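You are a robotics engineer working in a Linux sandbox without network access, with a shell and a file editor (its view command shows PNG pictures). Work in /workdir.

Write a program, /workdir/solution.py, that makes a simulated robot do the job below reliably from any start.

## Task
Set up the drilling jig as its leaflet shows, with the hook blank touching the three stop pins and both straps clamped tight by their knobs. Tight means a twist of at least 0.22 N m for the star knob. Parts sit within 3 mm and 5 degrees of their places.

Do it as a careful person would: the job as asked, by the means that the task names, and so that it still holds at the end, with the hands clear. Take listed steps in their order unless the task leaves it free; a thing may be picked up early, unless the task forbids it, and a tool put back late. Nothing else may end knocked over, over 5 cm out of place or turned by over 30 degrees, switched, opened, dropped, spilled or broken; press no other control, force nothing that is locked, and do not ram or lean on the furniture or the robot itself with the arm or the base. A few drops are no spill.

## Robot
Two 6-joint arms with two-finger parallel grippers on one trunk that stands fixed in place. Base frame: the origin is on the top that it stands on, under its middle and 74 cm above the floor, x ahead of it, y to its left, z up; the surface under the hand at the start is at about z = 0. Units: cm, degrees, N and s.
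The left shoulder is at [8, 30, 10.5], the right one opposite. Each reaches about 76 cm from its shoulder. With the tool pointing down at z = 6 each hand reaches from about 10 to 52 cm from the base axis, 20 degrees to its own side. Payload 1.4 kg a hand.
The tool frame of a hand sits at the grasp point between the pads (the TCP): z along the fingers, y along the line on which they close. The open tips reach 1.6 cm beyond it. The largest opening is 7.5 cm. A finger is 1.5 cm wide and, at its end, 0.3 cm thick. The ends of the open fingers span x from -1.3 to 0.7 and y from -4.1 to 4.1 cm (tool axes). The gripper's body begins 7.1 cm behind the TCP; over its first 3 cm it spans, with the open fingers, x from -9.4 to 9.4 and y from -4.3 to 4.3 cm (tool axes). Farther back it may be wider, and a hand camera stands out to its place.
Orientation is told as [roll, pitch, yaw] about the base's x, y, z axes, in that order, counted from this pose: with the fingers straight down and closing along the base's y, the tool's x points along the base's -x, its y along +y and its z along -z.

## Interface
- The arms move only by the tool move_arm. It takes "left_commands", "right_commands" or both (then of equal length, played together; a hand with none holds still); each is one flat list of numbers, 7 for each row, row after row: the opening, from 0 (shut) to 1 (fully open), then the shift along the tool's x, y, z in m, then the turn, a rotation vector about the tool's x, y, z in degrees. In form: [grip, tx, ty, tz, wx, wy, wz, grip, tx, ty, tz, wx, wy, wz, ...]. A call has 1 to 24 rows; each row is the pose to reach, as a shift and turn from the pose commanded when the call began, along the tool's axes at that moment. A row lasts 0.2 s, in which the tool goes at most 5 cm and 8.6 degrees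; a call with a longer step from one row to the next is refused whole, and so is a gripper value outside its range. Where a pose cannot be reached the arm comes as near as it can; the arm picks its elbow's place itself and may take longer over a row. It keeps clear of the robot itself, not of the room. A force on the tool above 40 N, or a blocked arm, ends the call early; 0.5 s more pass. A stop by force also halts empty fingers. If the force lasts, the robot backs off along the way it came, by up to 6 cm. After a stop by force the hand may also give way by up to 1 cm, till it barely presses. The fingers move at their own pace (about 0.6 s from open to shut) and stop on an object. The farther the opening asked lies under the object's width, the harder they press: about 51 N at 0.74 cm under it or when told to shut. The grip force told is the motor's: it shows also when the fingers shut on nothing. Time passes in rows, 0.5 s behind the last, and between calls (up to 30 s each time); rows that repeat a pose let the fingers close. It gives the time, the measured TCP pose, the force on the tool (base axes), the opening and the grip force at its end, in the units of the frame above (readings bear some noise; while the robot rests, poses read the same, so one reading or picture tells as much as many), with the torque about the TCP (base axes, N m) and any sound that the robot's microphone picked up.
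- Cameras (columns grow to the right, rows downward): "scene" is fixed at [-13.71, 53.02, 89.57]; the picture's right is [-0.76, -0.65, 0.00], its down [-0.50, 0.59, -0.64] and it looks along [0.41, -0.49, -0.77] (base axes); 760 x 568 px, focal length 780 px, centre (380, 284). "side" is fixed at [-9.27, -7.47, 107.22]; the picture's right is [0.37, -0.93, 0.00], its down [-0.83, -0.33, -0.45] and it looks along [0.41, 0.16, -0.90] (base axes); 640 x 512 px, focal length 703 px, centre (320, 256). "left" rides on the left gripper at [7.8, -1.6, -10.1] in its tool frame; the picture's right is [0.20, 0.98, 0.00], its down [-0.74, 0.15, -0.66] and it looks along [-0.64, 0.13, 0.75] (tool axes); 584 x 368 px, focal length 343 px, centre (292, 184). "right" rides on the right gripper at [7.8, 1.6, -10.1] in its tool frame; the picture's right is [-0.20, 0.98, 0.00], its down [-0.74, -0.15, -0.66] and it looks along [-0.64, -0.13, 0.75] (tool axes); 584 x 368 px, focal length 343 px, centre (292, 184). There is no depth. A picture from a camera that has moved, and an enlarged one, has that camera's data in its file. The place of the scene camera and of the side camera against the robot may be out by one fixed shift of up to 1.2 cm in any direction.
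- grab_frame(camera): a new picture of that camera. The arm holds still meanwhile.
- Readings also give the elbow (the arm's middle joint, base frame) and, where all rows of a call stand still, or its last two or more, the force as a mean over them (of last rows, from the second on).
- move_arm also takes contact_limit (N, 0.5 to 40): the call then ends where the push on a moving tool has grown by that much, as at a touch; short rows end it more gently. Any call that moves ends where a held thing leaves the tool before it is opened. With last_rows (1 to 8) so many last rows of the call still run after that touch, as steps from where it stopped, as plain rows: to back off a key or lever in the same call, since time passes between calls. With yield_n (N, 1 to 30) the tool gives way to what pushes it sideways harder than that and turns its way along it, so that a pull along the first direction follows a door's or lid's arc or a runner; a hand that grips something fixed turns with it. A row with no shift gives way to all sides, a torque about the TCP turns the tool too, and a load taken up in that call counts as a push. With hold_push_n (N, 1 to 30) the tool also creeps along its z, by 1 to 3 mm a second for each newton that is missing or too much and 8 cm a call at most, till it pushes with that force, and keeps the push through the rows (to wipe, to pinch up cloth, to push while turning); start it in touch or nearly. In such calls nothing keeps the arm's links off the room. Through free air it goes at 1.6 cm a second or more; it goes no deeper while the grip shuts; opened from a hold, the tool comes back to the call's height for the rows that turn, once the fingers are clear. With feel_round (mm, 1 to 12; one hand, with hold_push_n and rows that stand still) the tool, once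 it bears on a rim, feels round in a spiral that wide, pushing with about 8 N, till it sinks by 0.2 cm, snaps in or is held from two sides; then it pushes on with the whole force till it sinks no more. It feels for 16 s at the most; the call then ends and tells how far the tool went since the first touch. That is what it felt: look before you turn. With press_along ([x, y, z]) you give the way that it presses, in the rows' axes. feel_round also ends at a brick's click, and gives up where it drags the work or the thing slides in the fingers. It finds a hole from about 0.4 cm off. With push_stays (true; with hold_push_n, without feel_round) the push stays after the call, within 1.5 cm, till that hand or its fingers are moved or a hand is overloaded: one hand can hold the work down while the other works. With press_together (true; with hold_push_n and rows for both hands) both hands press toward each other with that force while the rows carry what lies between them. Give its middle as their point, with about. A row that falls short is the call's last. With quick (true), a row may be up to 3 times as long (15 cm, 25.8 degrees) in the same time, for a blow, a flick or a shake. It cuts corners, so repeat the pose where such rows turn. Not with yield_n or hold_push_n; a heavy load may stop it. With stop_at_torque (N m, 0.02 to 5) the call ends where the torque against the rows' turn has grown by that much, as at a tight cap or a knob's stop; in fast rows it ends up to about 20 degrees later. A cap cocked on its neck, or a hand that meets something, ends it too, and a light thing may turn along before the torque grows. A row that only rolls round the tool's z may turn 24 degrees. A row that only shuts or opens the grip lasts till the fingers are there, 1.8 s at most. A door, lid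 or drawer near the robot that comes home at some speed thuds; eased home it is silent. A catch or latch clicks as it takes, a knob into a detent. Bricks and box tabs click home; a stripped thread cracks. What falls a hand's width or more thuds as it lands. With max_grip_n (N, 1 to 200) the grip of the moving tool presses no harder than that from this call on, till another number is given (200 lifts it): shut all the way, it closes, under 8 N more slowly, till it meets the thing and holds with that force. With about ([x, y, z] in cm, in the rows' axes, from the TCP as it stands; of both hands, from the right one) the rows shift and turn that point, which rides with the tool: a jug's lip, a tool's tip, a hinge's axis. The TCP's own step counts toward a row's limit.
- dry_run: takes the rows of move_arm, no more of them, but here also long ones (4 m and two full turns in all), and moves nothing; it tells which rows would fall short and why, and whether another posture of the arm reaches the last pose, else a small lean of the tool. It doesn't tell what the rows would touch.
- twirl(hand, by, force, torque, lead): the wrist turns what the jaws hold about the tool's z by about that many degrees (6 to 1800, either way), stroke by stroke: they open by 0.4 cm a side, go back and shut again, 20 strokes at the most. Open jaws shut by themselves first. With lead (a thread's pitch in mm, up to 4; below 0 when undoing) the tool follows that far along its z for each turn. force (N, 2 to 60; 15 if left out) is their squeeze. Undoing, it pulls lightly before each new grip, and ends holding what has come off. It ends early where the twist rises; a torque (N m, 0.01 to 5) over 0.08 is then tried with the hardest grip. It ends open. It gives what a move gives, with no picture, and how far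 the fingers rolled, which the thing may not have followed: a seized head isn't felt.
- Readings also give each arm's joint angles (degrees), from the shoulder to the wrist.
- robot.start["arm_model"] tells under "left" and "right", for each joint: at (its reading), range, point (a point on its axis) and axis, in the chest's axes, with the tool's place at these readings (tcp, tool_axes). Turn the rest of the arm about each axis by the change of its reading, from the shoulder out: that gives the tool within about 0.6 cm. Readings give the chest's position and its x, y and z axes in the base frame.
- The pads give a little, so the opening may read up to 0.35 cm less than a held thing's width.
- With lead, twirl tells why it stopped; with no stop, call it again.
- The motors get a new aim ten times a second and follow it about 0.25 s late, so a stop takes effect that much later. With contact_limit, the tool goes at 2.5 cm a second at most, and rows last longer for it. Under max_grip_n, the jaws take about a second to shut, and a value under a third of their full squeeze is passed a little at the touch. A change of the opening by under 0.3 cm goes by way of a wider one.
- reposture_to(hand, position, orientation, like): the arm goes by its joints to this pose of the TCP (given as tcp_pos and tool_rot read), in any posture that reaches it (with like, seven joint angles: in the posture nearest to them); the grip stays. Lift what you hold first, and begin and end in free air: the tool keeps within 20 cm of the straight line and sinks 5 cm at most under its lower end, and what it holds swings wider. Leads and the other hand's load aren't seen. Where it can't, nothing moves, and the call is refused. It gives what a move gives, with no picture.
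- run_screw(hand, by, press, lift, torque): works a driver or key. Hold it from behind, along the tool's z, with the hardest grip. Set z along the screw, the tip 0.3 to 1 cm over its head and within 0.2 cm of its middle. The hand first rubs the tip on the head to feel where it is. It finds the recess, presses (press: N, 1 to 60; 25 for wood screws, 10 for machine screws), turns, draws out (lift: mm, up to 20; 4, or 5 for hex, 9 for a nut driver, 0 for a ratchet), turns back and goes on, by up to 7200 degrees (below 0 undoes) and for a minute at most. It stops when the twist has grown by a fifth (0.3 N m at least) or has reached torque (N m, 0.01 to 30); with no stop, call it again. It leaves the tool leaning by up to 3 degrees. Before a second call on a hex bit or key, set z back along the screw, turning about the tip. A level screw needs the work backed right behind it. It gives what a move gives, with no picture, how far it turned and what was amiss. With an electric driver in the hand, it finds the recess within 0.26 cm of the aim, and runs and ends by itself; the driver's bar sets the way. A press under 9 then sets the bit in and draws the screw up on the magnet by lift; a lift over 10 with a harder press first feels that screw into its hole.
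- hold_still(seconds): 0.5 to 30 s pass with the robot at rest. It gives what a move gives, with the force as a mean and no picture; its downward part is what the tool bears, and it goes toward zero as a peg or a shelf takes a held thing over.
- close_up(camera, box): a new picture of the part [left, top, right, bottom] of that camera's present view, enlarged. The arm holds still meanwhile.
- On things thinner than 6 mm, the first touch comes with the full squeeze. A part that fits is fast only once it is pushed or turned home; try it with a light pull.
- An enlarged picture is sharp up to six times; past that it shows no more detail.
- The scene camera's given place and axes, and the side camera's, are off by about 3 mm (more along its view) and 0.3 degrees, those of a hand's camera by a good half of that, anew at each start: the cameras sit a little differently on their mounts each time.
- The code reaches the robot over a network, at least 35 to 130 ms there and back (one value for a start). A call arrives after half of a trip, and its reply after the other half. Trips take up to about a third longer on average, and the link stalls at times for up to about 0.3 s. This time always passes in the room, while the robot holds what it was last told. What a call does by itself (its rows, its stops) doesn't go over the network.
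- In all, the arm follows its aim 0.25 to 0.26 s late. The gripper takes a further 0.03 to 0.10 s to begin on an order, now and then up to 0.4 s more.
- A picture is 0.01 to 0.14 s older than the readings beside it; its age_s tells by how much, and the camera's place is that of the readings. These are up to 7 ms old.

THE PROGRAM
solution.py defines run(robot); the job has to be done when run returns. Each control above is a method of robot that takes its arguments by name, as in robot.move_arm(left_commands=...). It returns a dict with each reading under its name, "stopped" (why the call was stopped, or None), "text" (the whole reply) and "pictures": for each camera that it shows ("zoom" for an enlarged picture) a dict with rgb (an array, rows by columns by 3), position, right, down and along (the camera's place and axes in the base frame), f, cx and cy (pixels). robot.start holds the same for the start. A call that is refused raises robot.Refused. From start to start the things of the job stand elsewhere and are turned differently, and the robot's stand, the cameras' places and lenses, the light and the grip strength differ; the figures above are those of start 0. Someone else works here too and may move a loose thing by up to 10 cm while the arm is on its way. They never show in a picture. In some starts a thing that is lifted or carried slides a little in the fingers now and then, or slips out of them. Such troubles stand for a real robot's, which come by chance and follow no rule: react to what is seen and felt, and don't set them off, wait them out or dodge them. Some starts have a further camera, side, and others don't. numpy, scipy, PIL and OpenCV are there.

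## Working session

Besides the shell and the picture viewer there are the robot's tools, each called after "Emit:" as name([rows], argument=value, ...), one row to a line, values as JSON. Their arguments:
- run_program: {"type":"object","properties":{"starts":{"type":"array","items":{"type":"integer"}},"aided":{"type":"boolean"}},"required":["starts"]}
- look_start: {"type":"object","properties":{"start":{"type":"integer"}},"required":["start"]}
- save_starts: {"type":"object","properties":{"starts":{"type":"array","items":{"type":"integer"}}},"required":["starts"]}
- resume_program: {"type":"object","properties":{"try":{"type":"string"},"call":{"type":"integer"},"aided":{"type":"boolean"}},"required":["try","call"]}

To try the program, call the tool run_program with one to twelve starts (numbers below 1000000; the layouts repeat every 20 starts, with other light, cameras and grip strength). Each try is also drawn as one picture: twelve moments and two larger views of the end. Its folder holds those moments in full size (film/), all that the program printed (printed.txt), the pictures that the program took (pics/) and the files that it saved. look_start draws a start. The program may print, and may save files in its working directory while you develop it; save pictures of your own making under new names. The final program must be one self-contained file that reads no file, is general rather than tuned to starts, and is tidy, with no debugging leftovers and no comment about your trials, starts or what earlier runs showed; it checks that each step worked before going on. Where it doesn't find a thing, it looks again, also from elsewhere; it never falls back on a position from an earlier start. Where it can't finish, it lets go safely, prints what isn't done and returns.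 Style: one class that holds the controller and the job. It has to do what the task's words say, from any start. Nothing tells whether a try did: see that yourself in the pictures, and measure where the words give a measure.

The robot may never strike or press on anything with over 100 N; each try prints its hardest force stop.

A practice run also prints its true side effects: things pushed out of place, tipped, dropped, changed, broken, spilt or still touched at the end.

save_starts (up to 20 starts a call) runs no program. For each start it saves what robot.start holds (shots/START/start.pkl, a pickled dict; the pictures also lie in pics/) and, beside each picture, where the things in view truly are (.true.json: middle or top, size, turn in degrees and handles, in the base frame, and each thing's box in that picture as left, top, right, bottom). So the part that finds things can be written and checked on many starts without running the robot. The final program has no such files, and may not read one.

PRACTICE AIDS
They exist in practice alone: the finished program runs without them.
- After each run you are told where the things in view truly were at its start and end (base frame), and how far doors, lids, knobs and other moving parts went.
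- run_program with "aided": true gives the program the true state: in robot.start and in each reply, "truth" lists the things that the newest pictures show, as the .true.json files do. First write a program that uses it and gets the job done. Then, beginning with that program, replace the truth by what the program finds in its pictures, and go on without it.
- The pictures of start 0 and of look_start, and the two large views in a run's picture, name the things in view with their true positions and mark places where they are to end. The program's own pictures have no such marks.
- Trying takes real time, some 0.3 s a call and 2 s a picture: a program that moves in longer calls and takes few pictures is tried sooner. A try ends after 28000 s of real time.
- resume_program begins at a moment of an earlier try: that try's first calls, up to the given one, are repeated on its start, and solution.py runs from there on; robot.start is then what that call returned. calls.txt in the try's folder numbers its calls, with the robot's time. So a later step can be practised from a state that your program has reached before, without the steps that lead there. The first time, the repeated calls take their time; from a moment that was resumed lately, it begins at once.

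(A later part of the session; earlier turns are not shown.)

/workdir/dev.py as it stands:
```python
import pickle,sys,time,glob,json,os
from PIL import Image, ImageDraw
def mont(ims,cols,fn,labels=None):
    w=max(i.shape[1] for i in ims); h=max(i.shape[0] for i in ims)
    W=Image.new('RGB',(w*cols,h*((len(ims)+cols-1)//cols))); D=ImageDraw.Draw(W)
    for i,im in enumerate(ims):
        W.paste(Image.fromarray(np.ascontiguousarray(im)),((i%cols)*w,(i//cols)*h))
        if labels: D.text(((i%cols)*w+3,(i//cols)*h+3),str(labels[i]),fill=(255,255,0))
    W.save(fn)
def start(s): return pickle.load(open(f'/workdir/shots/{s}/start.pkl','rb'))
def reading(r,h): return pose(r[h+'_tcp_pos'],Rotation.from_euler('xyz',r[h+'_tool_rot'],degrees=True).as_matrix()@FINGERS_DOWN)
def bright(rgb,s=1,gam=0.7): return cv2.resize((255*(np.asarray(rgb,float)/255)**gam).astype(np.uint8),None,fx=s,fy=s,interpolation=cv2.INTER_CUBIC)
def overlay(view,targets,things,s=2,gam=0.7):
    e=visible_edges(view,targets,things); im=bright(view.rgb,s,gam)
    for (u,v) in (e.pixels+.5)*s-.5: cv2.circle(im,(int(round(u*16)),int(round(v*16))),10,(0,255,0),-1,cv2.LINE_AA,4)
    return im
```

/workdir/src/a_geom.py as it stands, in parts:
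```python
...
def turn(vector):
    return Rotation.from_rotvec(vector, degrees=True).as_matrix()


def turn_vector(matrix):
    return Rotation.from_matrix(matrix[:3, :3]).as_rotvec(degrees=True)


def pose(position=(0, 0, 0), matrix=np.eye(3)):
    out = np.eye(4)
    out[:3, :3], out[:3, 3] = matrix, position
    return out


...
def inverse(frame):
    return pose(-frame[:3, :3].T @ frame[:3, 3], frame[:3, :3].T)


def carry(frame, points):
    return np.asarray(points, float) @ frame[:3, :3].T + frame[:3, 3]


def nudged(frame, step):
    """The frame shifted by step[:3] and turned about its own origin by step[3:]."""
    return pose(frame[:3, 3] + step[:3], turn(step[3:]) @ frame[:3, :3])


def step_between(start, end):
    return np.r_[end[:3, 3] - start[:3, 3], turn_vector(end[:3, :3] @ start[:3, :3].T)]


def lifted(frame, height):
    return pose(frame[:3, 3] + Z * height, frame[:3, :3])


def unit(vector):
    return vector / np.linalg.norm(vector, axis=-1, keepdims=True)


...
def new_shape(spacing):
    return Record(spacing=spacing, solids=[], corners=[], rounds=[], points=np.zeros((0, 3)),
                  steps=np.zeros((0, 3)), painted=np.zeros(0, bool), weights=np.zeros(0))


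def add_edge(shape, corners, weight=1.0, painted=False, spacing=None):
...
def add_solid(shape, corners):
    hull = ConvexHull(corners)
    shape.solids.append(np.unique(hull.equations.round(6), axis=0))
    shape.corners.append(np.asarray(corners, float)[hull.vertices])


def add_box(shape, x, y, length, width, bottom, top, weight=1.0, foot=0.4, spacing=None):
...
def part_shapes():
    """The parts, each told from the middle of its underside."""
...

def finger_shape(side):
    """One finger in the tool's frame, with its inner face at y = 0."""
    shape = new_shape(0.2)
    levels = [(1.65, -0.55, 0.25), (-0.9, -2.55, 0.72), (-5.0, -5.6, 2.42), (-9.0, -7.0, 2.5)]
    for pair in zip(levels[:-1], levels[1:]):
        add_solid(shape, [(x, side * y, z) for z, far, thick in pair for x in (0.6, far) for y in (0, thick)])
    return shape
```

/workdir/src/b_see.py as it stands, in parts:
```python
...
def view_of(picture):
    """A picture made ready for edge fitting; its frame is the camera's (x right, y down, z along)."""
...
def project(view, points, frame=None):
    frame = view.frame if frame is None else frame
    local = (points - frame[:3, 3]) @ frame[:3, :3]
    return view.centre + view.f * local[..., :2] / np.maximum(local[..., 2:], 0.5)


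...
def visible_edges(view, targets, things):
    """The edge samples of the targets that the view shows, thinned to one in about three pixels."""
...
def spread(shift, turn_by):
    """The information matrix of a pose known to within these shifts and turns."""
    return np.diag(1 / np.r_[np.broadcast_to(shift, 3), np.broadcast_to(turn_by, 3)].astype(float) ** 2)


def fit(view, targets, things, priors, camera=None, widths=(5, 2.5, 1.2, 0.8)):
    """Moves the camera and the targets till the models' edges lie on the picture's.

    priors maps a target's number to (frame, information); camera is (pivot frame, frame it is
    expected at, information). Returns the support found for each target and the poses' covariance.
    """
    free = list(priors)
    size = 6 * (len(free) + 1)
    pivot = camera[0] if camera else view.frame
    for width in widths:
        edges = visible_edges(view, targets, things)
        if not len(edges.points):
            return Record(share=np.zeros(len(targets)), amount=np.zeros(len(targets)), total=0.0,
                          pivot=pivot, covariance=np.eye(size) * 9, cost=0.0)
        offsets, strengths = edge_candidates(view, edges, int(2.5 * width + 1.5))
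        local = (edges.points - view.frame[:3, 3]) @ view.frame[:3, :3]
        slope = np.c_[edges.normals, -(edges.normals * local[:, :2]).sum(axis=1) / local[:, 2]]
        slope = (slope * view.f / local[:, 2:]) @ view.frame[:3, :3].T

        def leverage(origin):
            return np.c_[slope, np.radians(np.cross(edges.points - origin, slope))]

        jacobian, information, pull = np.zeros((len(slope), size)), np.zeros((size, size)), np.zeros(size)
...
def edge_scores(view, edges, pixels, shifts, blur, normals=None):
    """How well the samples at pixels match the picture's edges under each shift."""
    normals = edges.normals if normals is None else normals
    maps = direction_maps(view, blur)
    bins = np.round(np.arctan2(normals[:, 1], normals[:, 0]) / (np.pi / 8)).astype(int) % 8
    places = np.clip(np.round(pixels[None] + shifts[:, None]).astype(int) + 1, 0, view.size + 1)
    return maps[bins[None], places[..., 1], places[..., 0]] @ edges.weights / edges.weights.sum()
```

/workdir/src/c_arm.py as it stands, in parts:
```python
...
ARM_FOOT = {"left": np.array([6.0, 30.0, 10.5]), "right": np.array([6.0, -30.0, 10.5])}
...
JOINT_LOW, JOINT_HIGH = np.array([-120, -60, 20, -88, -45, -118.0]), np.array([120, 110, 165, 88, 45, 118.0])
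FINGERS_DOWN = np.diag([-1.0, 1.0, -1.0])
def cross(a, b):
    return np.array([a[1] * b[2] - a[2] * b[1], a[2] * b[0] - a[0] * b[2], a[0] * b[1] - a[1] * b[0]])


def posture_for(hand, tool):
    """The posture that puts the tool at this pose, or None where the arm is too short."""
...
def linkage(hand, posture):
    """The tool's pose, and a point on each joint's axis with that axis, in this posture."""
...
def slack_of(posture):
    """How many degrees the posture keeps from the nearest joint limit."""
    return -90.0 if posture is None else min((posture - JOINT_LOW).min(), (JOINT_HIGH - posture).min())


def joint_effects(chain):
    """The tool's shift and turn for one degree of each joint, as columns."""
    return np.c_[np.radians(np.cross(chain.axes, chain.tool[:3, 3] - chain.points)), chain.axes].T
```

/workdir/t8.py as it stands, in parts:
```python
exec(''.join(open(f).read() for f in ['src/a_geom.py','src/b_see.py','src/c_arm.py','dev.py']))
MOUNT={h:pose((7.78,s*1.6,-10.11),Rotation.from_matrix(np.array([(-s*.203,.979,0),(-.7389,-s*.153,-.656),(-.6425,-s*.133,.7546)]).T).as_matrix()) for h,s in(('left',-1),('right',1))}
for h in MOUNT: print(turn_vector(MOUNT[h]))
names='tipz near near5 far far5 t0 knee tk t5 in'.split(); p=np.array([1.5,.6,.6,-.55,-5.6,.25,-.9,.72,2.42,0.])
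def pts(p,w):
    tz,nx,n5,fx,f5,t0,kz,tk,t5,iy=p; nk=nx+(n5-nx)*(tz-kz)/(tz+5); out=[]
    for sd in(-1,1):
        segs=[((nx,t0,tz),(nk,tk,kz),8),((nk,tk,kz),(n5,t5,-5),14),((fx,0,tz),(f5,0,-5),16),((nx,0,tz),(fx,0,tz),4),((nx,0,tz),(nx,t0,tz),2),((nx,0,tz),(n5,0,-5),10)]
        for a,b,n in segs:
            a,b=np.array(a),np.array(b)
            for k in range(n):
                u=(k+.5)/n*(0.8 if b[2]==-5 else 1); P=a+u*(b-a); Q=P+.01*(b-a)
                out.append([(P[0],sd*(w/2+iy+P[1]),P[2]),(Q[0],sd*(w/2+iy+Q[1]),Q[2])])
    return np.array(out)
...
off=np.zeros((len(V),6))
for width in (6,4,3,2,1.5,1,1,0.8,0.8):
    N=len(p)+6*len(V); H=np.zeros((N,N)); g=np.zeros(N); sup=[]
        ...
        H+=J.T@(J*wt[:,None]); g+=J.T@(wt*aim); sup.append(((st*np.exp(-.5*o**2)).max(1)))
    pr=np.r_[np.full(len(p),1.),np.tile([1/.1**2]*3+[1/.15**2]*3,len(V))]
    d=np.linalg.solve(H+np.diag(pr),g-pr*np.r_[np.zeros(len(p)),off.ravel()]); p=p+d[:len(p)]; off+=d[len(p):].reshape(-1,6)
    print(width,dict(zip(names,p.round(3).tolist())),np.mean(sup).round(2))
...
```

View /workdir/tmp/a.png

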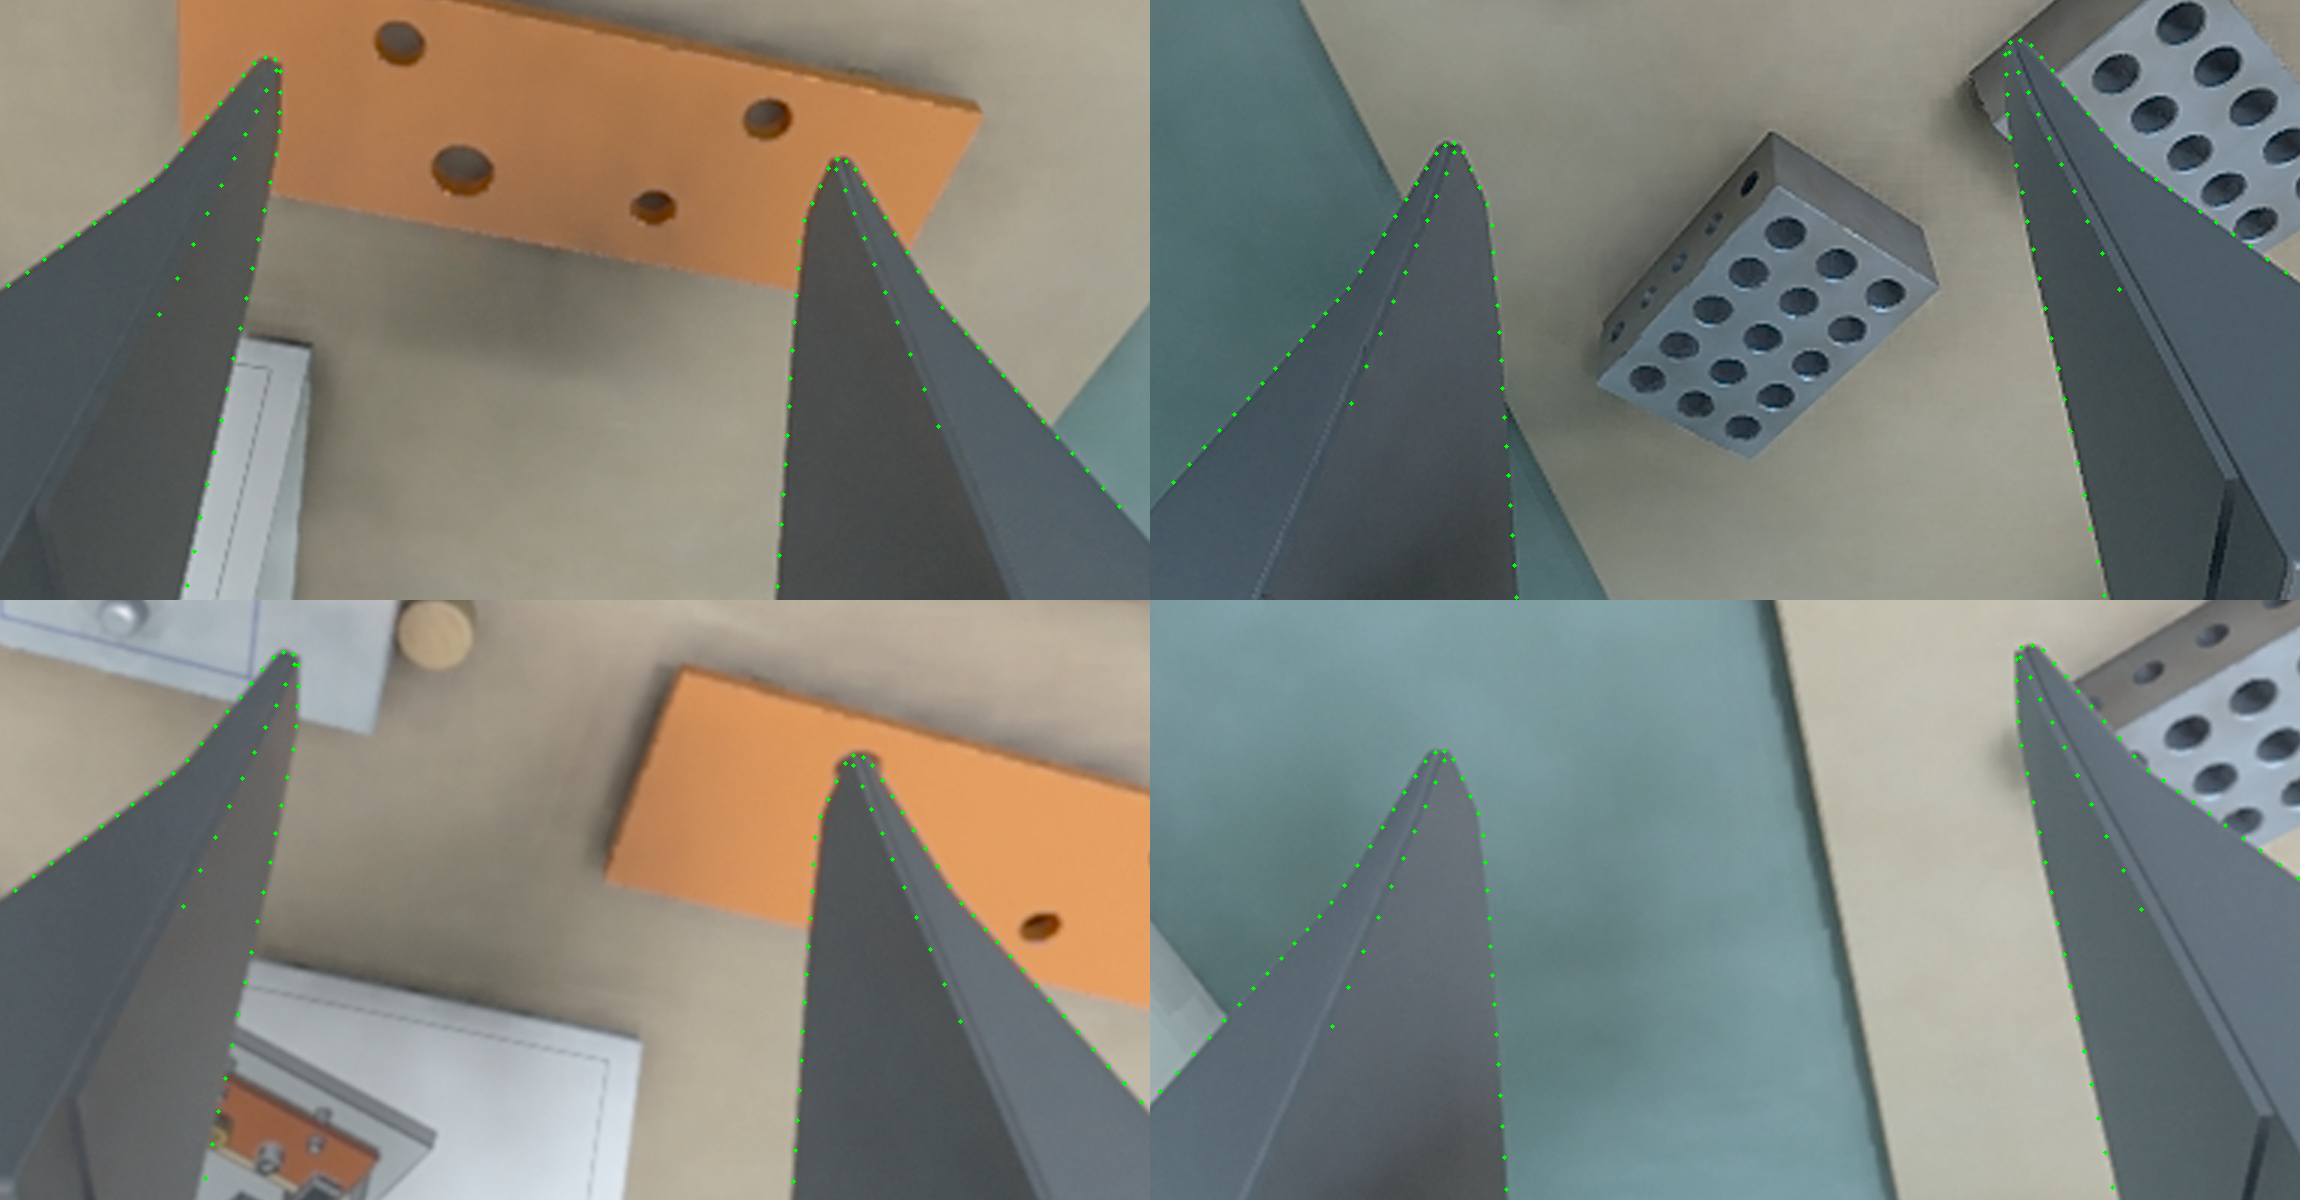

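```bash
cd /workdir && sed -i 's/,((nx,0,tz),(n5,0,-5),10)\]/]/; s/pr=np.r_\[np.full(len(p),1.),/pr=np.r_[[3000,1,1,1,1,1,1,1,1,1e5],/; s/p=np.array(\[1.5,.6,.6,-.55,-5.6,.25,-.9,.72,2.42,0.\])/p=np.array([1.62,.55,.9,-.75,-5.6,.3,-1.3,.7,2.0,0.]); p0=p.copy()/; s/np.r_\[np.zeros(len(p)),off.ravel()\]/np.r_[p-p0,off.ravel()]/; s/for width in (6,4,3,2,1.5,1,1,0.8,0.8)/for width in (5,3,2,1.5,1,1,0.8,0.8,.8,.8,.8)/' t8.py && python3 t8.py
```

```text
[-34.31618627 -27.93595698  74.70680229]
[-29.47538416 -36.20719971  96.83024022]
5 {'tipz': 1.587, 'near': 0.529, 'near5': 0.733, 'far': -0.704, 'far5': -5.373, 't0': 0.221, 'knee': -1.147, 'tk': 0.715, 't5': 2.206, 'in': 0.003} 0.3
3 {'tipz': 1.574, 'near': 0.547, 'near5': 0.798, 'far': -0.683, 'far5': -5.308, 't0': 0.237, 'knee': -1.29, 'tk': 0.724, 't5': 2.125, 'in': 0.004} 0.58
2 {'tipz': 1.56, 'near': 0.569, 'near5': 0.844, 'far': -0.688, 'far5': -5.306, 't0': 0.256, 'knee': -1.29, 'tk': 0.69, 't5': 2.074, 'in': 0.006} 0.76
1.5 {'tipz': 1.553, 'near': 0.58, 'near5': 0.88, 'far': -0.699, 'far5': -5.302, 't0': 0.257, 'knee': -1.301, 'tk': 0.673, 't5': 2.034, 'in': 0.006} 0.82
1 {'tipz': 1.551, 'near': 0.584, 'near5': 0.926, 'far': -0.706, 'far5': -5.302, 't0': 0.257, 'knee': -1.326, 'tk': 0.659, 't5': 1.984, 'in': 0.007} 0.84
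1 {'tipz': 1.549, 'near': 0.587, 'near5': 0.931, 'far': -0.711, 'far5': -5.295, 't0': 0.256, 'knee': -1.328, 'tk': 0.657, 't5': 1.979, 'in': 0.007} 0.85
0.8 {'tipz': 1.548, 'near': 0.588, 'near5': 0.917, 'far': -0.712, 'far5': -5.306, 't0': 0.255, 'knee': -1.32, 'tk': 0.66, 't5': 1.995, 'in': 0.007} 0.85
0.8 {'tipz': 1.548, 'near': 0.587, 'near5': 0.91, 'far': -0.711, 'far5': -5.312, 't0': 0.256, 'knee': -1.315, 'tk': 0.661, 't5': 2.002, 'in': 0.007} 0.85
0.8 {'tipz': 1.548, 'near': 0.587, 'near5': 0.907, 'far': -0.71, 'far5': -5.316, 't0': 0.256, 'knee': -1.313, 'tk': 0.662, 't5': 2.006, 'in': 0.007} 0.85
0.8 {'tipz': 1.548, 'near': 0.587, 'near5': 0.905, 'far': -0.709, 'far5': -5.318, 't0': 0.256, 'knee': -1.312, 'tk': 0.663, 't5': 2.008, 'in': 0.007} 0.85
0.8 {'tipz': 1.548, 'near': 0.587, 'near5': 0.904, 'far': -0.708, 'far5': -5.319, 't0': 0.256, 'knee': -1.311, 'tk': 0.663, 't5': 2.009, 'in': 0.007} 0.85
[ 0.02  0.04  0.07  0.19  0.04 -0.14] [-0.02 -0.02  0.04 -0.16 -0.01  0.12] [0.13 0.1  0.13 0.19 0.07 0.14]
[[ 0.22  0.16  0.04  0.05  0.18 -0.15]
 [ 0.14 -0.03 -0.19 -0.16 -0.08  0.19]
 [ 0.08  0.03  0.07  0.22  0.   -0.15]
 [ 0.02  0.07 -0.   -0.28  0.05  0.1 ]
 [ 0.08  0.01  0.03  0.23  0.05 -0.14]
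 [-0.    0.04  0.02 -0.17 -0.03  0.09]
 [ 0.16 -0.01 -0.    0.26  0.05 -0.13]
 [-0.08 -0.08  0.28 -0.15  0.    0.12]
 [ 0.13 -0.04 -0.15  0.21  0.01 -0.15]
 [-0.14 -0.05  0.2  -0.18 -0.04  0.13]
 [-0.08  0.18 -0.18  0.19 -0.1  -0.26]
 [ 0.08 -0.03 -0.09 -0.21  0.04  0.16]]
[0.8 0.8 0.9 0.9 0.9 0.9 0.9 0.9 0.8 0.8 0.8 0.8 0.9 0.9 0.9 0.9 0.9 0.9
 0.9 0.9 0.9 0.9 0.7 0.8 0.8 0.8 0.6 0.7 0.7 0.8 0.9 0.9 0.9 0.8 0.8 0.7
 0.6 0.6 0.9 0.9 0.9 0.8 0.8 0.9 0.9 0.9 0.9 0.9 0.9 0.9 0.9 0.9 0.9 0.9
 0.9 1.  0.9 0.9 1.  1.  0.9 1.  1.  0.9 1.  0.9 0.6 0.8 0.9 0.9 0.9 0.9
 0.9 1.  0.9 0.9 0.9 0.8 0.7 0.7 0.6 0.6 0.9 0.9 0.9 0.8 0.8 0.9]
```

```bash
cd /workdir && python3 - <<'E'
s=open('src/a_geom.py').read()
i=s.index('def finger_shape(side):')
s=s[:i]+'''def finger_shape(side):
    """One finger in the tool's frame, with its inner face at y = 0."""
    shape = new_shape(0.25)
    levels = [(1.56, 0.59, -0.71, 0.26), (-1.31, 0.73, -2.72, 0.66), (-5.0, 0.9, -5.32, 2.0), (-6.0, 0.9, -9.4, 2.4),
              (-9.0, 0.9, -9.4, 2.4)]
    for pair in zip(levels[:-1], levels[1:]):
        add_solid(shape, [(x, side * y, z) for z, near, far, thick in pair for x in (near, far) for y in (0, thick)])
    outer = [(near, side * thick, z) for z, near, far, thick in levels[2::-1]]
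    add_edge(shape, outer + [(0.59, 0, 1.56), (-0.71, 0, 1.56), (-4.4, 0, -3.69)])
    return shape


def palm_shape(camera_side):
    """The gripper's body and the camera's housing, in the tool's frame."""
    shape = new_shape(1)
    add_box(shape, -4.25, 0, 10.3, 8.6, -10.1, -6.7, 0)
    add_box(shape, 8.9, 1.6 * camera_side, 3.4, 3.4, -12.8, -8.6, 0)
    return shape


def room_shape():
    """The table, and the room that the arms keep within, told from the board."""
    shape = new_shape(1)
    add_box(shape, 0, 0, 200, 300, -20, 0, 0)
    add_box(shape, 59.5, 0, 40, 300, 0, 100, 0)
    add_box(shape, 0, -80.5, 200, 40, 0, 100, 0)
    return shape


def skin_of(corners, spacing):
    """Points all over the surface of a convex solid."""
    points = []
    for a, b, c in corners[ConvexHull(corners).simplices]:
        count = int(max(np.linalg.norm(b - a), np.linalg.norm(c - a), np.linalg.norm(c - b)) / spacing * 1.5) + 1
        points += [a + (b - a) * i / count + (c - a) * j / count for i in range(count + 1) for j in range(count + 1 - i)]
    points = np.array(points)
    return np.vstack([corners, points[np.unique(np.round(points / spacing), axis=0, return_index=True)[1]]])
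'''
open('src/a_geom.py','w').write(s)
s=open('src/c_arm.py').read()
s=s[:s.index('def joint_effects')]+'''def tool_pose(yaw, lean=0.0):
    """The tool's turn with the fingers down, leaning away from the camera's side."""
    return pose(matrix=turn(Z * yaw) @ turn(-Y * lean) @ FINGERS_DOWN)


def camera_mount(side):
    axes = np.array([(-side * 0.203, 0.979, 0), (-0.7389, -side * 0.153, -0.656), (-0.6425, -side * 0.133, 0.7546)])
    return pose((7.78, side * 1.6, -10.11), Rotation.from_matrix(axes.T).as_matrix())


# What the readings may be out by: joint zeros, the foot's place and tilt, the tool's place and turn,
# the sag of shoulder and elbow, and last the play in each joint.
ERROR_SIZES = np.array([2.5] * 6 + [1.2, 1.2, 0.8, 0.4, 0.4] + [0.4] * 6 + [1.0] * 2 + [0.15] * 6)


def error_effects(chain):
    """The tool's shift and turn for one unit of each error, as columns."""
    place, axes = chain.tool[:3, 3], chain.tool[:3, :3].T
    joints = np.c_[np.radians(np.cross(chain.axes, place - chain.points)), chain.axes]
    tilts = np.c_[np.radians(np.cross([X, Y], place - chain.points[0])), [X, Y]]
    levers = np.cross(chain.points[4] - chain.points[1:3], -Z) @ chain.axes[1] / 30
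    still = np.zeros((3, 3))
    return np.vstack([joints, np.c_[np.eye(3), still], tilts, np.c_[axes, still], np.c_[still, axes],
                      joints[1:3] * levers[:, None], joints]).T


def friction_of(posture):
    """How far, at least, each joint rests behind its aim."""
    return np.array([0.12, 0.25 + 0.007 * abs(posture[1]), 0.22, 0.2, 0.35, 0.22])


def arm_balls(chain):
    """Middles and radii of balls that hold the arm, from its foot to the gripper's body."""
    foot, shoulder, elbow, knuckle, wrist = chain.points[:5]
    hinge, along = chain.axes[4:]
    crook = elbow + 5 * cross(unit(knuckle - elbow), chain.axes[2])
    links = [(foot - 8 * Z, shoulder, 3, 5.0), (shoulder, elbow, 7, 4.2), (elbow, crook, 2, 6.0), (crook, knuckle, 7, 4.6),
             (wrist + 4.5 * hinge, wrist + 7.2 * hinge, 2, 4.0), (wrist, wrist + 5.5 * along, 3, 3.6)]
    return (np.vstack([np.linspace(a, b, count) for a, b, count, _ in links]),
            np.concatenate([np.full(count, radius) for _, _, count, radius in links]))


def obstacles_of(things):
    """The things' solids, made ready for many questions about distance."""
    planes, boxes = [], []
    for thing in things:
        for solid, corners in zip(thing.shape.solids, thing.shape.corners):
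            normals, corners = solid[:, :3] @ thing.frame[:3, :3].T, carry(thing.frame, corners)
            planes.append(np.c_[normals, solid[:, 3] - normals @ thing.frame[:3, 3]])
            boxes.append((corners.min(axis=0), corners.max(axis=0)))
    return Record(planes=planes, low=np.array(boxes)[:, 0], high=np.array(boxes)[:, 1])


def gap_to(obstacles, points, radii=0.0, limit=3.0):
    """About the least distance between the obstacles and balls at these points, up to limit."""
    reach = limit + np.max(radii)
    near = ((obstacles.low < points.max(axis=0) + reach) & (obstacles.high > points.min(axis=0) - reach)).all(axis=1)
    for index in np.flatnonzero(near):
        planes = obstacles.planes[index]
        limit = min(limit, ((planes[:, :3] @ points.T + planes[:, 3:]).max(axis=0) - radii).min())
    return limit
'''
open('src/c_arm.py','w').write(s)
E
cat > src/d_job.py <<'E'


# ---------------------------------------------------------------- the job

# How each part is held: its width between the pads, how high the fingertips stay over its underside,
# the hand's yaws on it and offsets along it, the turn after which it looks the same, how far it is
# lifted straight, and how deep it goes into (or over) what takes it.
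GRIPS = {
    "pin": Record(width=1.0, tip=2.55, yaws=[0], offsets=[0], period=15, rise=1.7, depth=1.5),
    "blank": Record(width=5.5, tip=0.45, yaws=[90], offsets=[0, 1.5, -1.5], period=180, rise=0.3, depth=0.0),
    "template": Record(width=5.8, tip=-0.05, yaws=[90, -90], offsets=[0, 1.5, -1.5], period=360, rise=0.5, depth=1.1),
    "small bush": Record(width=1.76, tip=0.8, yaws=[0], offsets=[0], period=15, rise=0.3, depth=0.6),
    "large bush": Record(width=2.26, tip=0.8, yaws=[0], offsets=[0], period=15, rise=0.3, depth=0.6),
    "block": Record(width=5.08, tip=0.8, yaws=[0], offsets=[0, 1], period=180, rise=0.3, depth=0.75),
    "strap": Record(width=2.2, tip=0.1, yaws=[0], offsets=[0, 1.2, 2.4], period=180, rise=0.5, depth=2.3),
    "knob": Record(width=3.2, tip=1.05, yaws=[0], offsets=[0], period=60, rise=1.8, depth=1.3),
}
PINCH = np.array([-0.1, 0.0, 0.9])
FULL_OPENING = 7.5


class Trouble(Exception):
    """A step did not go as planned."""


class JigJob:
    """Controls both arms and sets up the jig. Places are told in the base frame, anchored on the plate."""

    def __init__(self, robot):
        self.robot, self.shapes = robot, part_shapes()
        self.skins = {kind: np.vstack([skin_of(corners, 0.7) for corners in shape.corners])
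                      for kind, shape in self.shapes.items()}
        self.fingers = {side: finger_shape(side) for side in (-1, 1)}
        self.finger_skins = {side: np.vstack([skin_of(corners, spacing) for corners, spacing
                                              in zip(shape.corners, (0.45, 0.8, 1.8, 1.8))])
                             for side, shape in self.fingers.items()}
        self.arms = [self.new_arm("left", -1), self.new_arm("right", 1)]
        self.things, self.fixtures = [], []
        self.note(robot.start)
        for arm in self.arms:
            arm.aim, arm.opening = arm.posture, min(arm.width, FULL_OPENING)

    @staticmethod
    def new_arm(hand, side):
        palm = palm_shape(side)
        return Record(hand=hand, side=side, mount=camera_mount(side), palm=palm, posture=None, held=None, parked=False,
                      palm_skin=np.vstack([skin_of(corners, 1.5) for corners in palm.corners]),
                      error=np.zeros(len(ERROR_SIZES)), doubt=np.diag(ERROR_SIZES ** 2))

    def other(self, arm):
        return self.arms[arm is self.arms[0]]

    # ------------------------------------------------------------ where the hands are

    def note(self, reply):
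        """Takes in the readings of a reply."""
        for arm in self.arms:
            turned = Rotation.from_euler("xyz", reply[arm.hand + "_tool_rot"], degrees=True).as_matrix()
            posture = posture_for(arm.hand, pose(reply[arm.hand + "_tcp_pos"], turned @ FINGERS_DOWN))
            if arm.posture is not None:
                self.forget_play(arm, np.exp(-np.abs(posture - arm.posture) / 3))
            arm.posture, arm.width = posture, reply[arm.hand + "_grip_width"]
            arm.force, arm.torque = (np.array(reply[f"{arm.hand}_wrist_{name}"]) for name in ("force", "torque"))

    @staticmethod
    def forget_play(arm, kept):
        kept = np.r_[np.ones(len(ERROR_SIZES) - 6), np.broadcast_to(kept, 6)]
        arm.error = arm.error * kept
        arm.doubt = arm.doubt * np.outer(kept, kept) + np.diag((1 - kept ** 2) * ERROR_SIZES ** 2)

    @staticmethod
    def tool(arm, posture=None):
        """Where the tool truly is, in the present posture or another."""
        chain = linkage(arm.hand, arm.posture if posture is None else posture)
        return nudged(chain.tool, error_effects(chain) @ arm.error)

    def posture_at(self, arm, tool, rounds=2):
        """The posture that truly puts the tool there, or None."""
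        reading, posture = tool, posture_for(arm.hand, tool)
        for _ in range(rounds):
            if posture is None:
                break
            reading = nudged(reading, step_between(self.tool(arm, posture), tool))
            posture = posture_for(arm.hand, reading)
        return posture

    def posture_near(self, arm, tool):
        """Like posture_at, but the tool leans outward as far as its reach calls for."""
        side = unit(cross(Z, tool[:3, 3] - ARM_FOOT[arm.hand]))
        for lean in range(50):
            posture = self.posture_at(arm, nudged(tool, np.r_[0, 0, 0, -lean * side]))
            if slack_of(posture) > 0.7:
                return posture
        return None

    # ------------------------------------------------------------ moving

    def send(self, arm, postures, opening=None, **options):
        """Plays the postures as rows. Returns the reply of the last call."""
        arm.opening = arm.opening if opening is None else float(np.clip(opening, 0, FULL_OPENING))
        arm.parked = False
        for first in range(0, len(postures), 24):
            back, rows = inverse(linkage(arm.hand, arm.aim).tool), []
            for posture in postures[first:first + 24]:
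                step = back @ linkage(arm.hand, posture).tool
                rows += [arm.opening / FULL_OPENING, *step[:3, 3] / 100, *turn_vector(step)]
            reply = self.robot.move_arm(**{arm.hand + "_commands": [float(value) for value in rows]}, **options)
            self.note(reply)
            arm.aim = arm.posture if reply["stopped"] else posture
            if reply["stopped"]:
                break
        return reply

    def rows_along(self, arm, knots, pace):
        """Postures through the knots, about pace cm apart, eased at both ends."""
        knots = np.array(knots)
        tools = [linkage(arm.hand, knot).tool for knot in knots]
        steps = np.array([step_between(a, b) for a, b in zip(tools[:-1], tools[1:])])
        lengths = np.max([np.linalg.norm(steps[:, :3], axis=1), np.linalg.norm(steps[:, 3:], axis=1) / 1.9,
                          np.abs(np.diff(knots, axis=0)) @ (0.6, 0.3, 0.2, 0.1, 0.1, 0.1)], axis=0)
        marks = np.r_[0, np.cumsum(lengths + 1e-6)]
        count = int(marks[-1] / pace * 1.3) + 1
        share = np.arange(1, count + 1) / count
        share -= 0.3 * np.sin(2 * np.pi * share) / (2 * np.pi)
        return list(np.array([np.interp(share * marks[-1], marks, column) for column in knots.T]).T)

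    def follow(self, arm, legs, opening=None, pace=3.2, **options):
        """Moves through free air along legs of knots, overdriving the joints by their friction."""
        rows, last = [], arm.posture
        for knots in legs:
            rows += self.rows_along(arm, [last] + list(knots), pace)
            last = knots[-1]
        before = [knot for knots in [[arm.posture]] + legs for knot in knots][-2]
        rows[-1] = last + friction_of(last) * np.clip((last - before) / 0.15, -1, 1)
        reply = self.send(arm, [np.clip(row, JOINT_LOW, JOINT_HIGH) for row in rows], opening, **options)
        if not reply["stopped"]:
            band = friction_of(arm.posture) * 1.2
            arm.aim = arm.posture + np.clip(arm.aim - arm.posture, -band, band)
        return reply

    def line(self, arm, start, end):
        """Knots on the straight way between two poses of the tool, or None."""
        step = step_between(start, end)
        count = int(np.linalg.norm(step[:3]) / 1.5) + 1
        knots = [self.posture_near(arm, nudged(start, step * (index + 1) / count)) for index in range(count)]
        return None if any(knot is None for knot in knots) else knots

    def shift(self, arm, tool, opening=None, pace=1.2, **options):
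        """Moves the tool straight to a pose near by."""
        knots = self.line(arm, self.tool(arm), tool)
        if knots is None:
            raise Trouble("a pose is out of reach")
        return self.follow(arm, [knots], opening, pace, **options)

    def settle(self, arm, tool, tolerance=0.05, height=0.12, tries=6):
        """Corrects the tool's pose till it rests within the tolerance, across, of the one asked."""
        for _ in range(tries):
            miss = step_between(self.tool(arm), tool)
            if np.linalg.norm(miss[:2]) < tolerance and abs(miss[2]) < height and np.linalg.norm(miss[3:]) < 0.7:
                return
            self.shift(arm, tool)

    def obstacles(self, *spared):
        held = [arm.held for arm in self.arms]
        return obstacles_of([thing for thing in self.fixtures + self.things
                             if not any(thing is other for other in (*spared, *held))])

    def hand_points(self, arm, opening, load=None):
        """Points all over the hand and its load, in the tool's frame."""
        points = [arm.palm_skin] + [skin + Y * side * opening / 2 for side, skin in self.finger_skins.items()]
        return np.vstack(points + ([carry(load.hold, self.skins[load.kind])] if load else []))

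    def gap(self, arm, posture, points, obstacles):
        """The least distance of the hand and the arm from everything else in this posture."""
        chain = linkage(arm.hand, posture)
        tool = nudged(chain.tool, error_effects(chain) @ arm.error)
        balls, radii = arm_balls(chain)
        balls, points = balls + tool[:3, 3] - chain.tool[:3, 3], carry(tool, points)
        others, sizes = arm_balls(linkage(self.other(arm).hand, self.other(arm).rest))
        others, sizes = np.vstack([others, balls[:10]]), np.r_[sizes + 2, radii[:10]]
        to_hand = np.linalg.norm(points[::5, None] - others, axis=2) - sizes
        to_arm = np.linalg.norm(balls[10:, None] - others[:-10], axis=2) - sizes[:-10] - radii[10:, None]
        return min(gap_to(obstacles, points), gap_to(obstacles, balls[6:], radii[6:] + 0.5), to_hand.min(), to_arm.min())

    def travel(self, arm, goal, opening=None):
        """Takes the tool up, across and down to a pose, by the lowest way that is clear."""
        start, obstacles = self.tool(arm), self.obstacles()
        points = self.hand_points(arm, max(arm.width, opening or 0), arm.held)
        best = Record(gap=-9)
        for height in (0, 6, 8, 10, 12, 14, 16, 19):
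            tops = [lifted(end, max(0, height - end[2, 3])) for end in (start, goal)]
            up, down = self.line(arm, start, tops[0]), self.line(arm, tops[1], goal)
            over = self.posture_near(arm, tops[1])
            if up is None or down is None or over is None:
                continue
            drawn_in = [np.r_[end[0], arm.rest[1:5], end[5]] for end in (up[-1], over)]
            for across in ([over], drawn_in + [over]):
                way = up[-1:] + self.rows_along(arm, up[-1:] + across, 1.8)
                gap = min(self.gap(arm, posture, points, obstacles) for posture in way)
                gap -= 0.5 * (len(across) > 1 and height < 12)
                if gap > best.gap + 0.1:
                    best = Record(gap=gap, legs=[up, across, down])
                if best.gap > 1.3:
                    break
            if best.gap > 1.3:
                break
        if best.gap < 0.3:
            raise Trouble("there is no clear way for the arm")
        if self.follow(arm, best.legs, opening)["stopped"] and not arm.held:
            raise Trouble("the arm was stopped on its way")

    def park(self, arm):
        if not arm.parked:
            self.travel(arm, self.tool(arm, arm.rest))
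            arm.parked = True

    def choose_rests(self):
        """Gives each arm a drawn-in posture, swung as far out of the way as the room allows."""
        obstacles = self.obstacles()
        for arm in self.arms:
            folded = posture_for(arm.hand, lifted(pose(ARM_FOOT[arm.hand] + 22 * X), 4) @ tool_pose(0))
            for swing in range(60, -1, -5):
                arm.rest = np.r_[-arm.side * swing, folded[1:]]
                balls, radii = arm_balls(linkage(arm.hand, arm.rest))
                if gap_to(obstacles, balls[6:], radii[6:], 6) >= 5:
                    break

    # ------------------------------------------------------------ seeing with the hands

    def hand_view(self, arm, box=None):
        if box is None:
            picture = self.robot.grab_frame(camera=arm.hand)["pictures"][arm.hand]
        else:
            picture = self.robot.close_up(camera=arm.hand, box=[int(edge) for edge in box])["pictures"]["zoom"]
        view = view_of(picture)
        self.place_view(arm, view, self.tool(arm))
        return view

    def place_view(self, arm, view, tool):
        body = Record(solids=arm.palm.solids[:1])
        view.tool, view.frame = tool, tool @ arm.mount
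        view.blinds = [(body, tool, 0.1)] + [(shape, tool @ pose(Y * side * arm.width / 2), 0.1)
                                            for side, shape in self.fingers.items()]

    def calibrate_camera(self, arm):
        """Finds how the hand's camera sits on its mount from the open fingers in its picture."""
        view = self.hand_view(arm)
        view.frame, view.blinds = arm.mount, []
        fingers = [Record(shape=shape, frame=pose(Y * side * arm.width / 2)) for side, shape in self.fingers.items()]
        result = fit(view, fingers, [], {}, (arm.mount, arm.mount, spread(0.13, 0.2)), (6, 4, 2.5, 1.5, 1, 0.8))
        if result.total > 0.5:
            arm.mount = view.frame

    def look(self, arm, loose=(), view=None):
        """Fits a picture of the hand's camera to the known things, and learns where the hand truly is.

        loose lists (thing, information) for things whose poses are fitted along. Each thing is left
        with the support it found. Returns the view, whose tool is the hand's true pose.
        """
        view = view or self.hand_view(arm)
        expected, effects = self.tool(arm), error_effects(linkage(arm.hand, arm.posture))
        doubt = effects @ arm.doubt @ effects.T + np.linalg.inv(spread(0.02, 0.08))
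        things = [thing for thing in self.things if thing is not arm.held]
        frames = [thing.frame for thing in things]
        priors = {0: (self.plate.frame, spread((0.06, 0.06, 0.01), (0.01, 0.01, 0.15)))}
        priors.update({number: (thing.frame, information) for number, thing in enumerate(things)
                       for other, information in loose if thing is other})

        def attempt(tool, widths):
            self.place_view(arm, view, tool)
            if arm.held:
                view.blinds.append((arm.held.shape, tool @ arm.held.hold, 0.12))
            for thing, frame in zip(things, frames):
                thing.frame = frame
            result = fit(view, things, things, priors, (tool, expected, np.linalg.inv(doubt)), widths)
            result.frames, result.merit = [thing.frame for thing in things], result.total - result.cost / 300
            return result

        unsure = np.sqrt(np.trace(doubt[3:, 3:])) > 1.0
        results = [attempt(expected, (4, 2, 1.2, 0.8))]
        if unsure or results[0].merit < 0.45:
            attempt(expected, ())
            results += [attempt(frame @ inverse(arm.mount), (6, 3, 1.5, 0.8))
                        for frame in camera_guesses(view, things, 60 if unsure else 21)]
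        result = max(results, key=lambda result: result.merit)
        view.sure = result.merit > 0.3 and result.amount.sum() > 25
        for number, thing in enumerate(things):
            thing.frame = result.frames[number] if view.sure else frames[number]
            thing.support, thing.shown = result.share[number] * view.sure, result.amount[number]
        if view.sure:
            gain = arm.doubt @ effects.T @ np.linalg.inv(doubt)
            arm.error = arm.error + gain @ step_between(expected, result.pivot)
            arm.doubt = arm.doubt - gain @ (doubt - result.covariance[:6, :6]) @ gain.T
        self.place_view(arm, view, result.pivot if view.sure else expected)
        view.result = result
        return view
E
cat >> src/b_see.py <<'E'


def grid_of(reach, spacing):
    marks = np.arange(-int(reach / spacing), int(reach / spacing) + 1) * spacing
    return np.stack(np.meshgrid(marks, marks), axis=-1).reshape(-1, 2)


def camera_guesses(view, things, reach):
    """The likeliest frames of a camera whose picture may be shifted by up to reach pixels."""
    edges, shifts, guesses = visible_edges(view, things, things), grid_of(reach, 3), []
    if len(edges.points) < 20:
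        return []
    for roll in np.arange(-(reach // 20), reach // 20 + 1) * 2.0:
        for depth in (-0.8, 0, 0.8) if reach > 30 else (0,):
            frame = view.frame @ pose(Z * depth, turn(Z * roll))
            scores = edge_scores(view, edges, project(view, edges.points, frame), shifts, 2.5)
            right, down = shifts[scores.argmax()]
            guesses.append((scores.max(), frame @ pose(matrix=turn(np.degrees([down, -right, 0]) / view.f))))
    return [frame for _, frame in sorted(guesses, key=lambda guess: -guess[0])[:3]]
E
python3 - <<'E'
s=open('/workdir/src/b_see.py').read()
s=s.replace('''    for width in widths:
        edges = visible_edges(view, targets, things)
        if not len(edges.points):
            return Record(share=np.zeros(len(targets)), amount=np.zeros(len(targets)), total=0.0,
                          pivot=pivot, covariance=np.eye(size) * 9, cost=0.0)
''','''    for width in widths:
        edges = visible_edges(view, targets, things)
        if not len(edges.points):
            return Record(share=np.zeros(len(targets)), amount=np.zeros(len(targets)), total=0.0,
                          pivot=pivot, covariance=np.eye(size) * 9, cost=0.0)
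''')
open('/workdir/src/b_see.py','w').write(s)
s=open('/workdir/src/d_job.py').read()
s=s.replace('''        def attempt(tool, widths):
            self.place_view(arm, view, tool)
            if arm.held:
                view.blinds.append((arm.held.shape, tool @ arm.held.hold, 0.12))
            for thing, frame in zip(things, frames):
                thing.frame = frame
            result''','''        def begin_at(tool):
            self.place_view(arm, view, tool)
            if arm.held:
                view.blinds.append((arm.held.shape, tool @ arm.held.hold, 0.12))
            for thing, frame in zip(things, frames):
                thing.frame = frame

        def attempt(tool, widths):
            begin_at(tool)
            result''').replace("            attempt(expected, ())\n","            begin_at(expected)\n")
open('/workdir/src/d_job.py','w').write(s)
E
```

```text
(no output)
```

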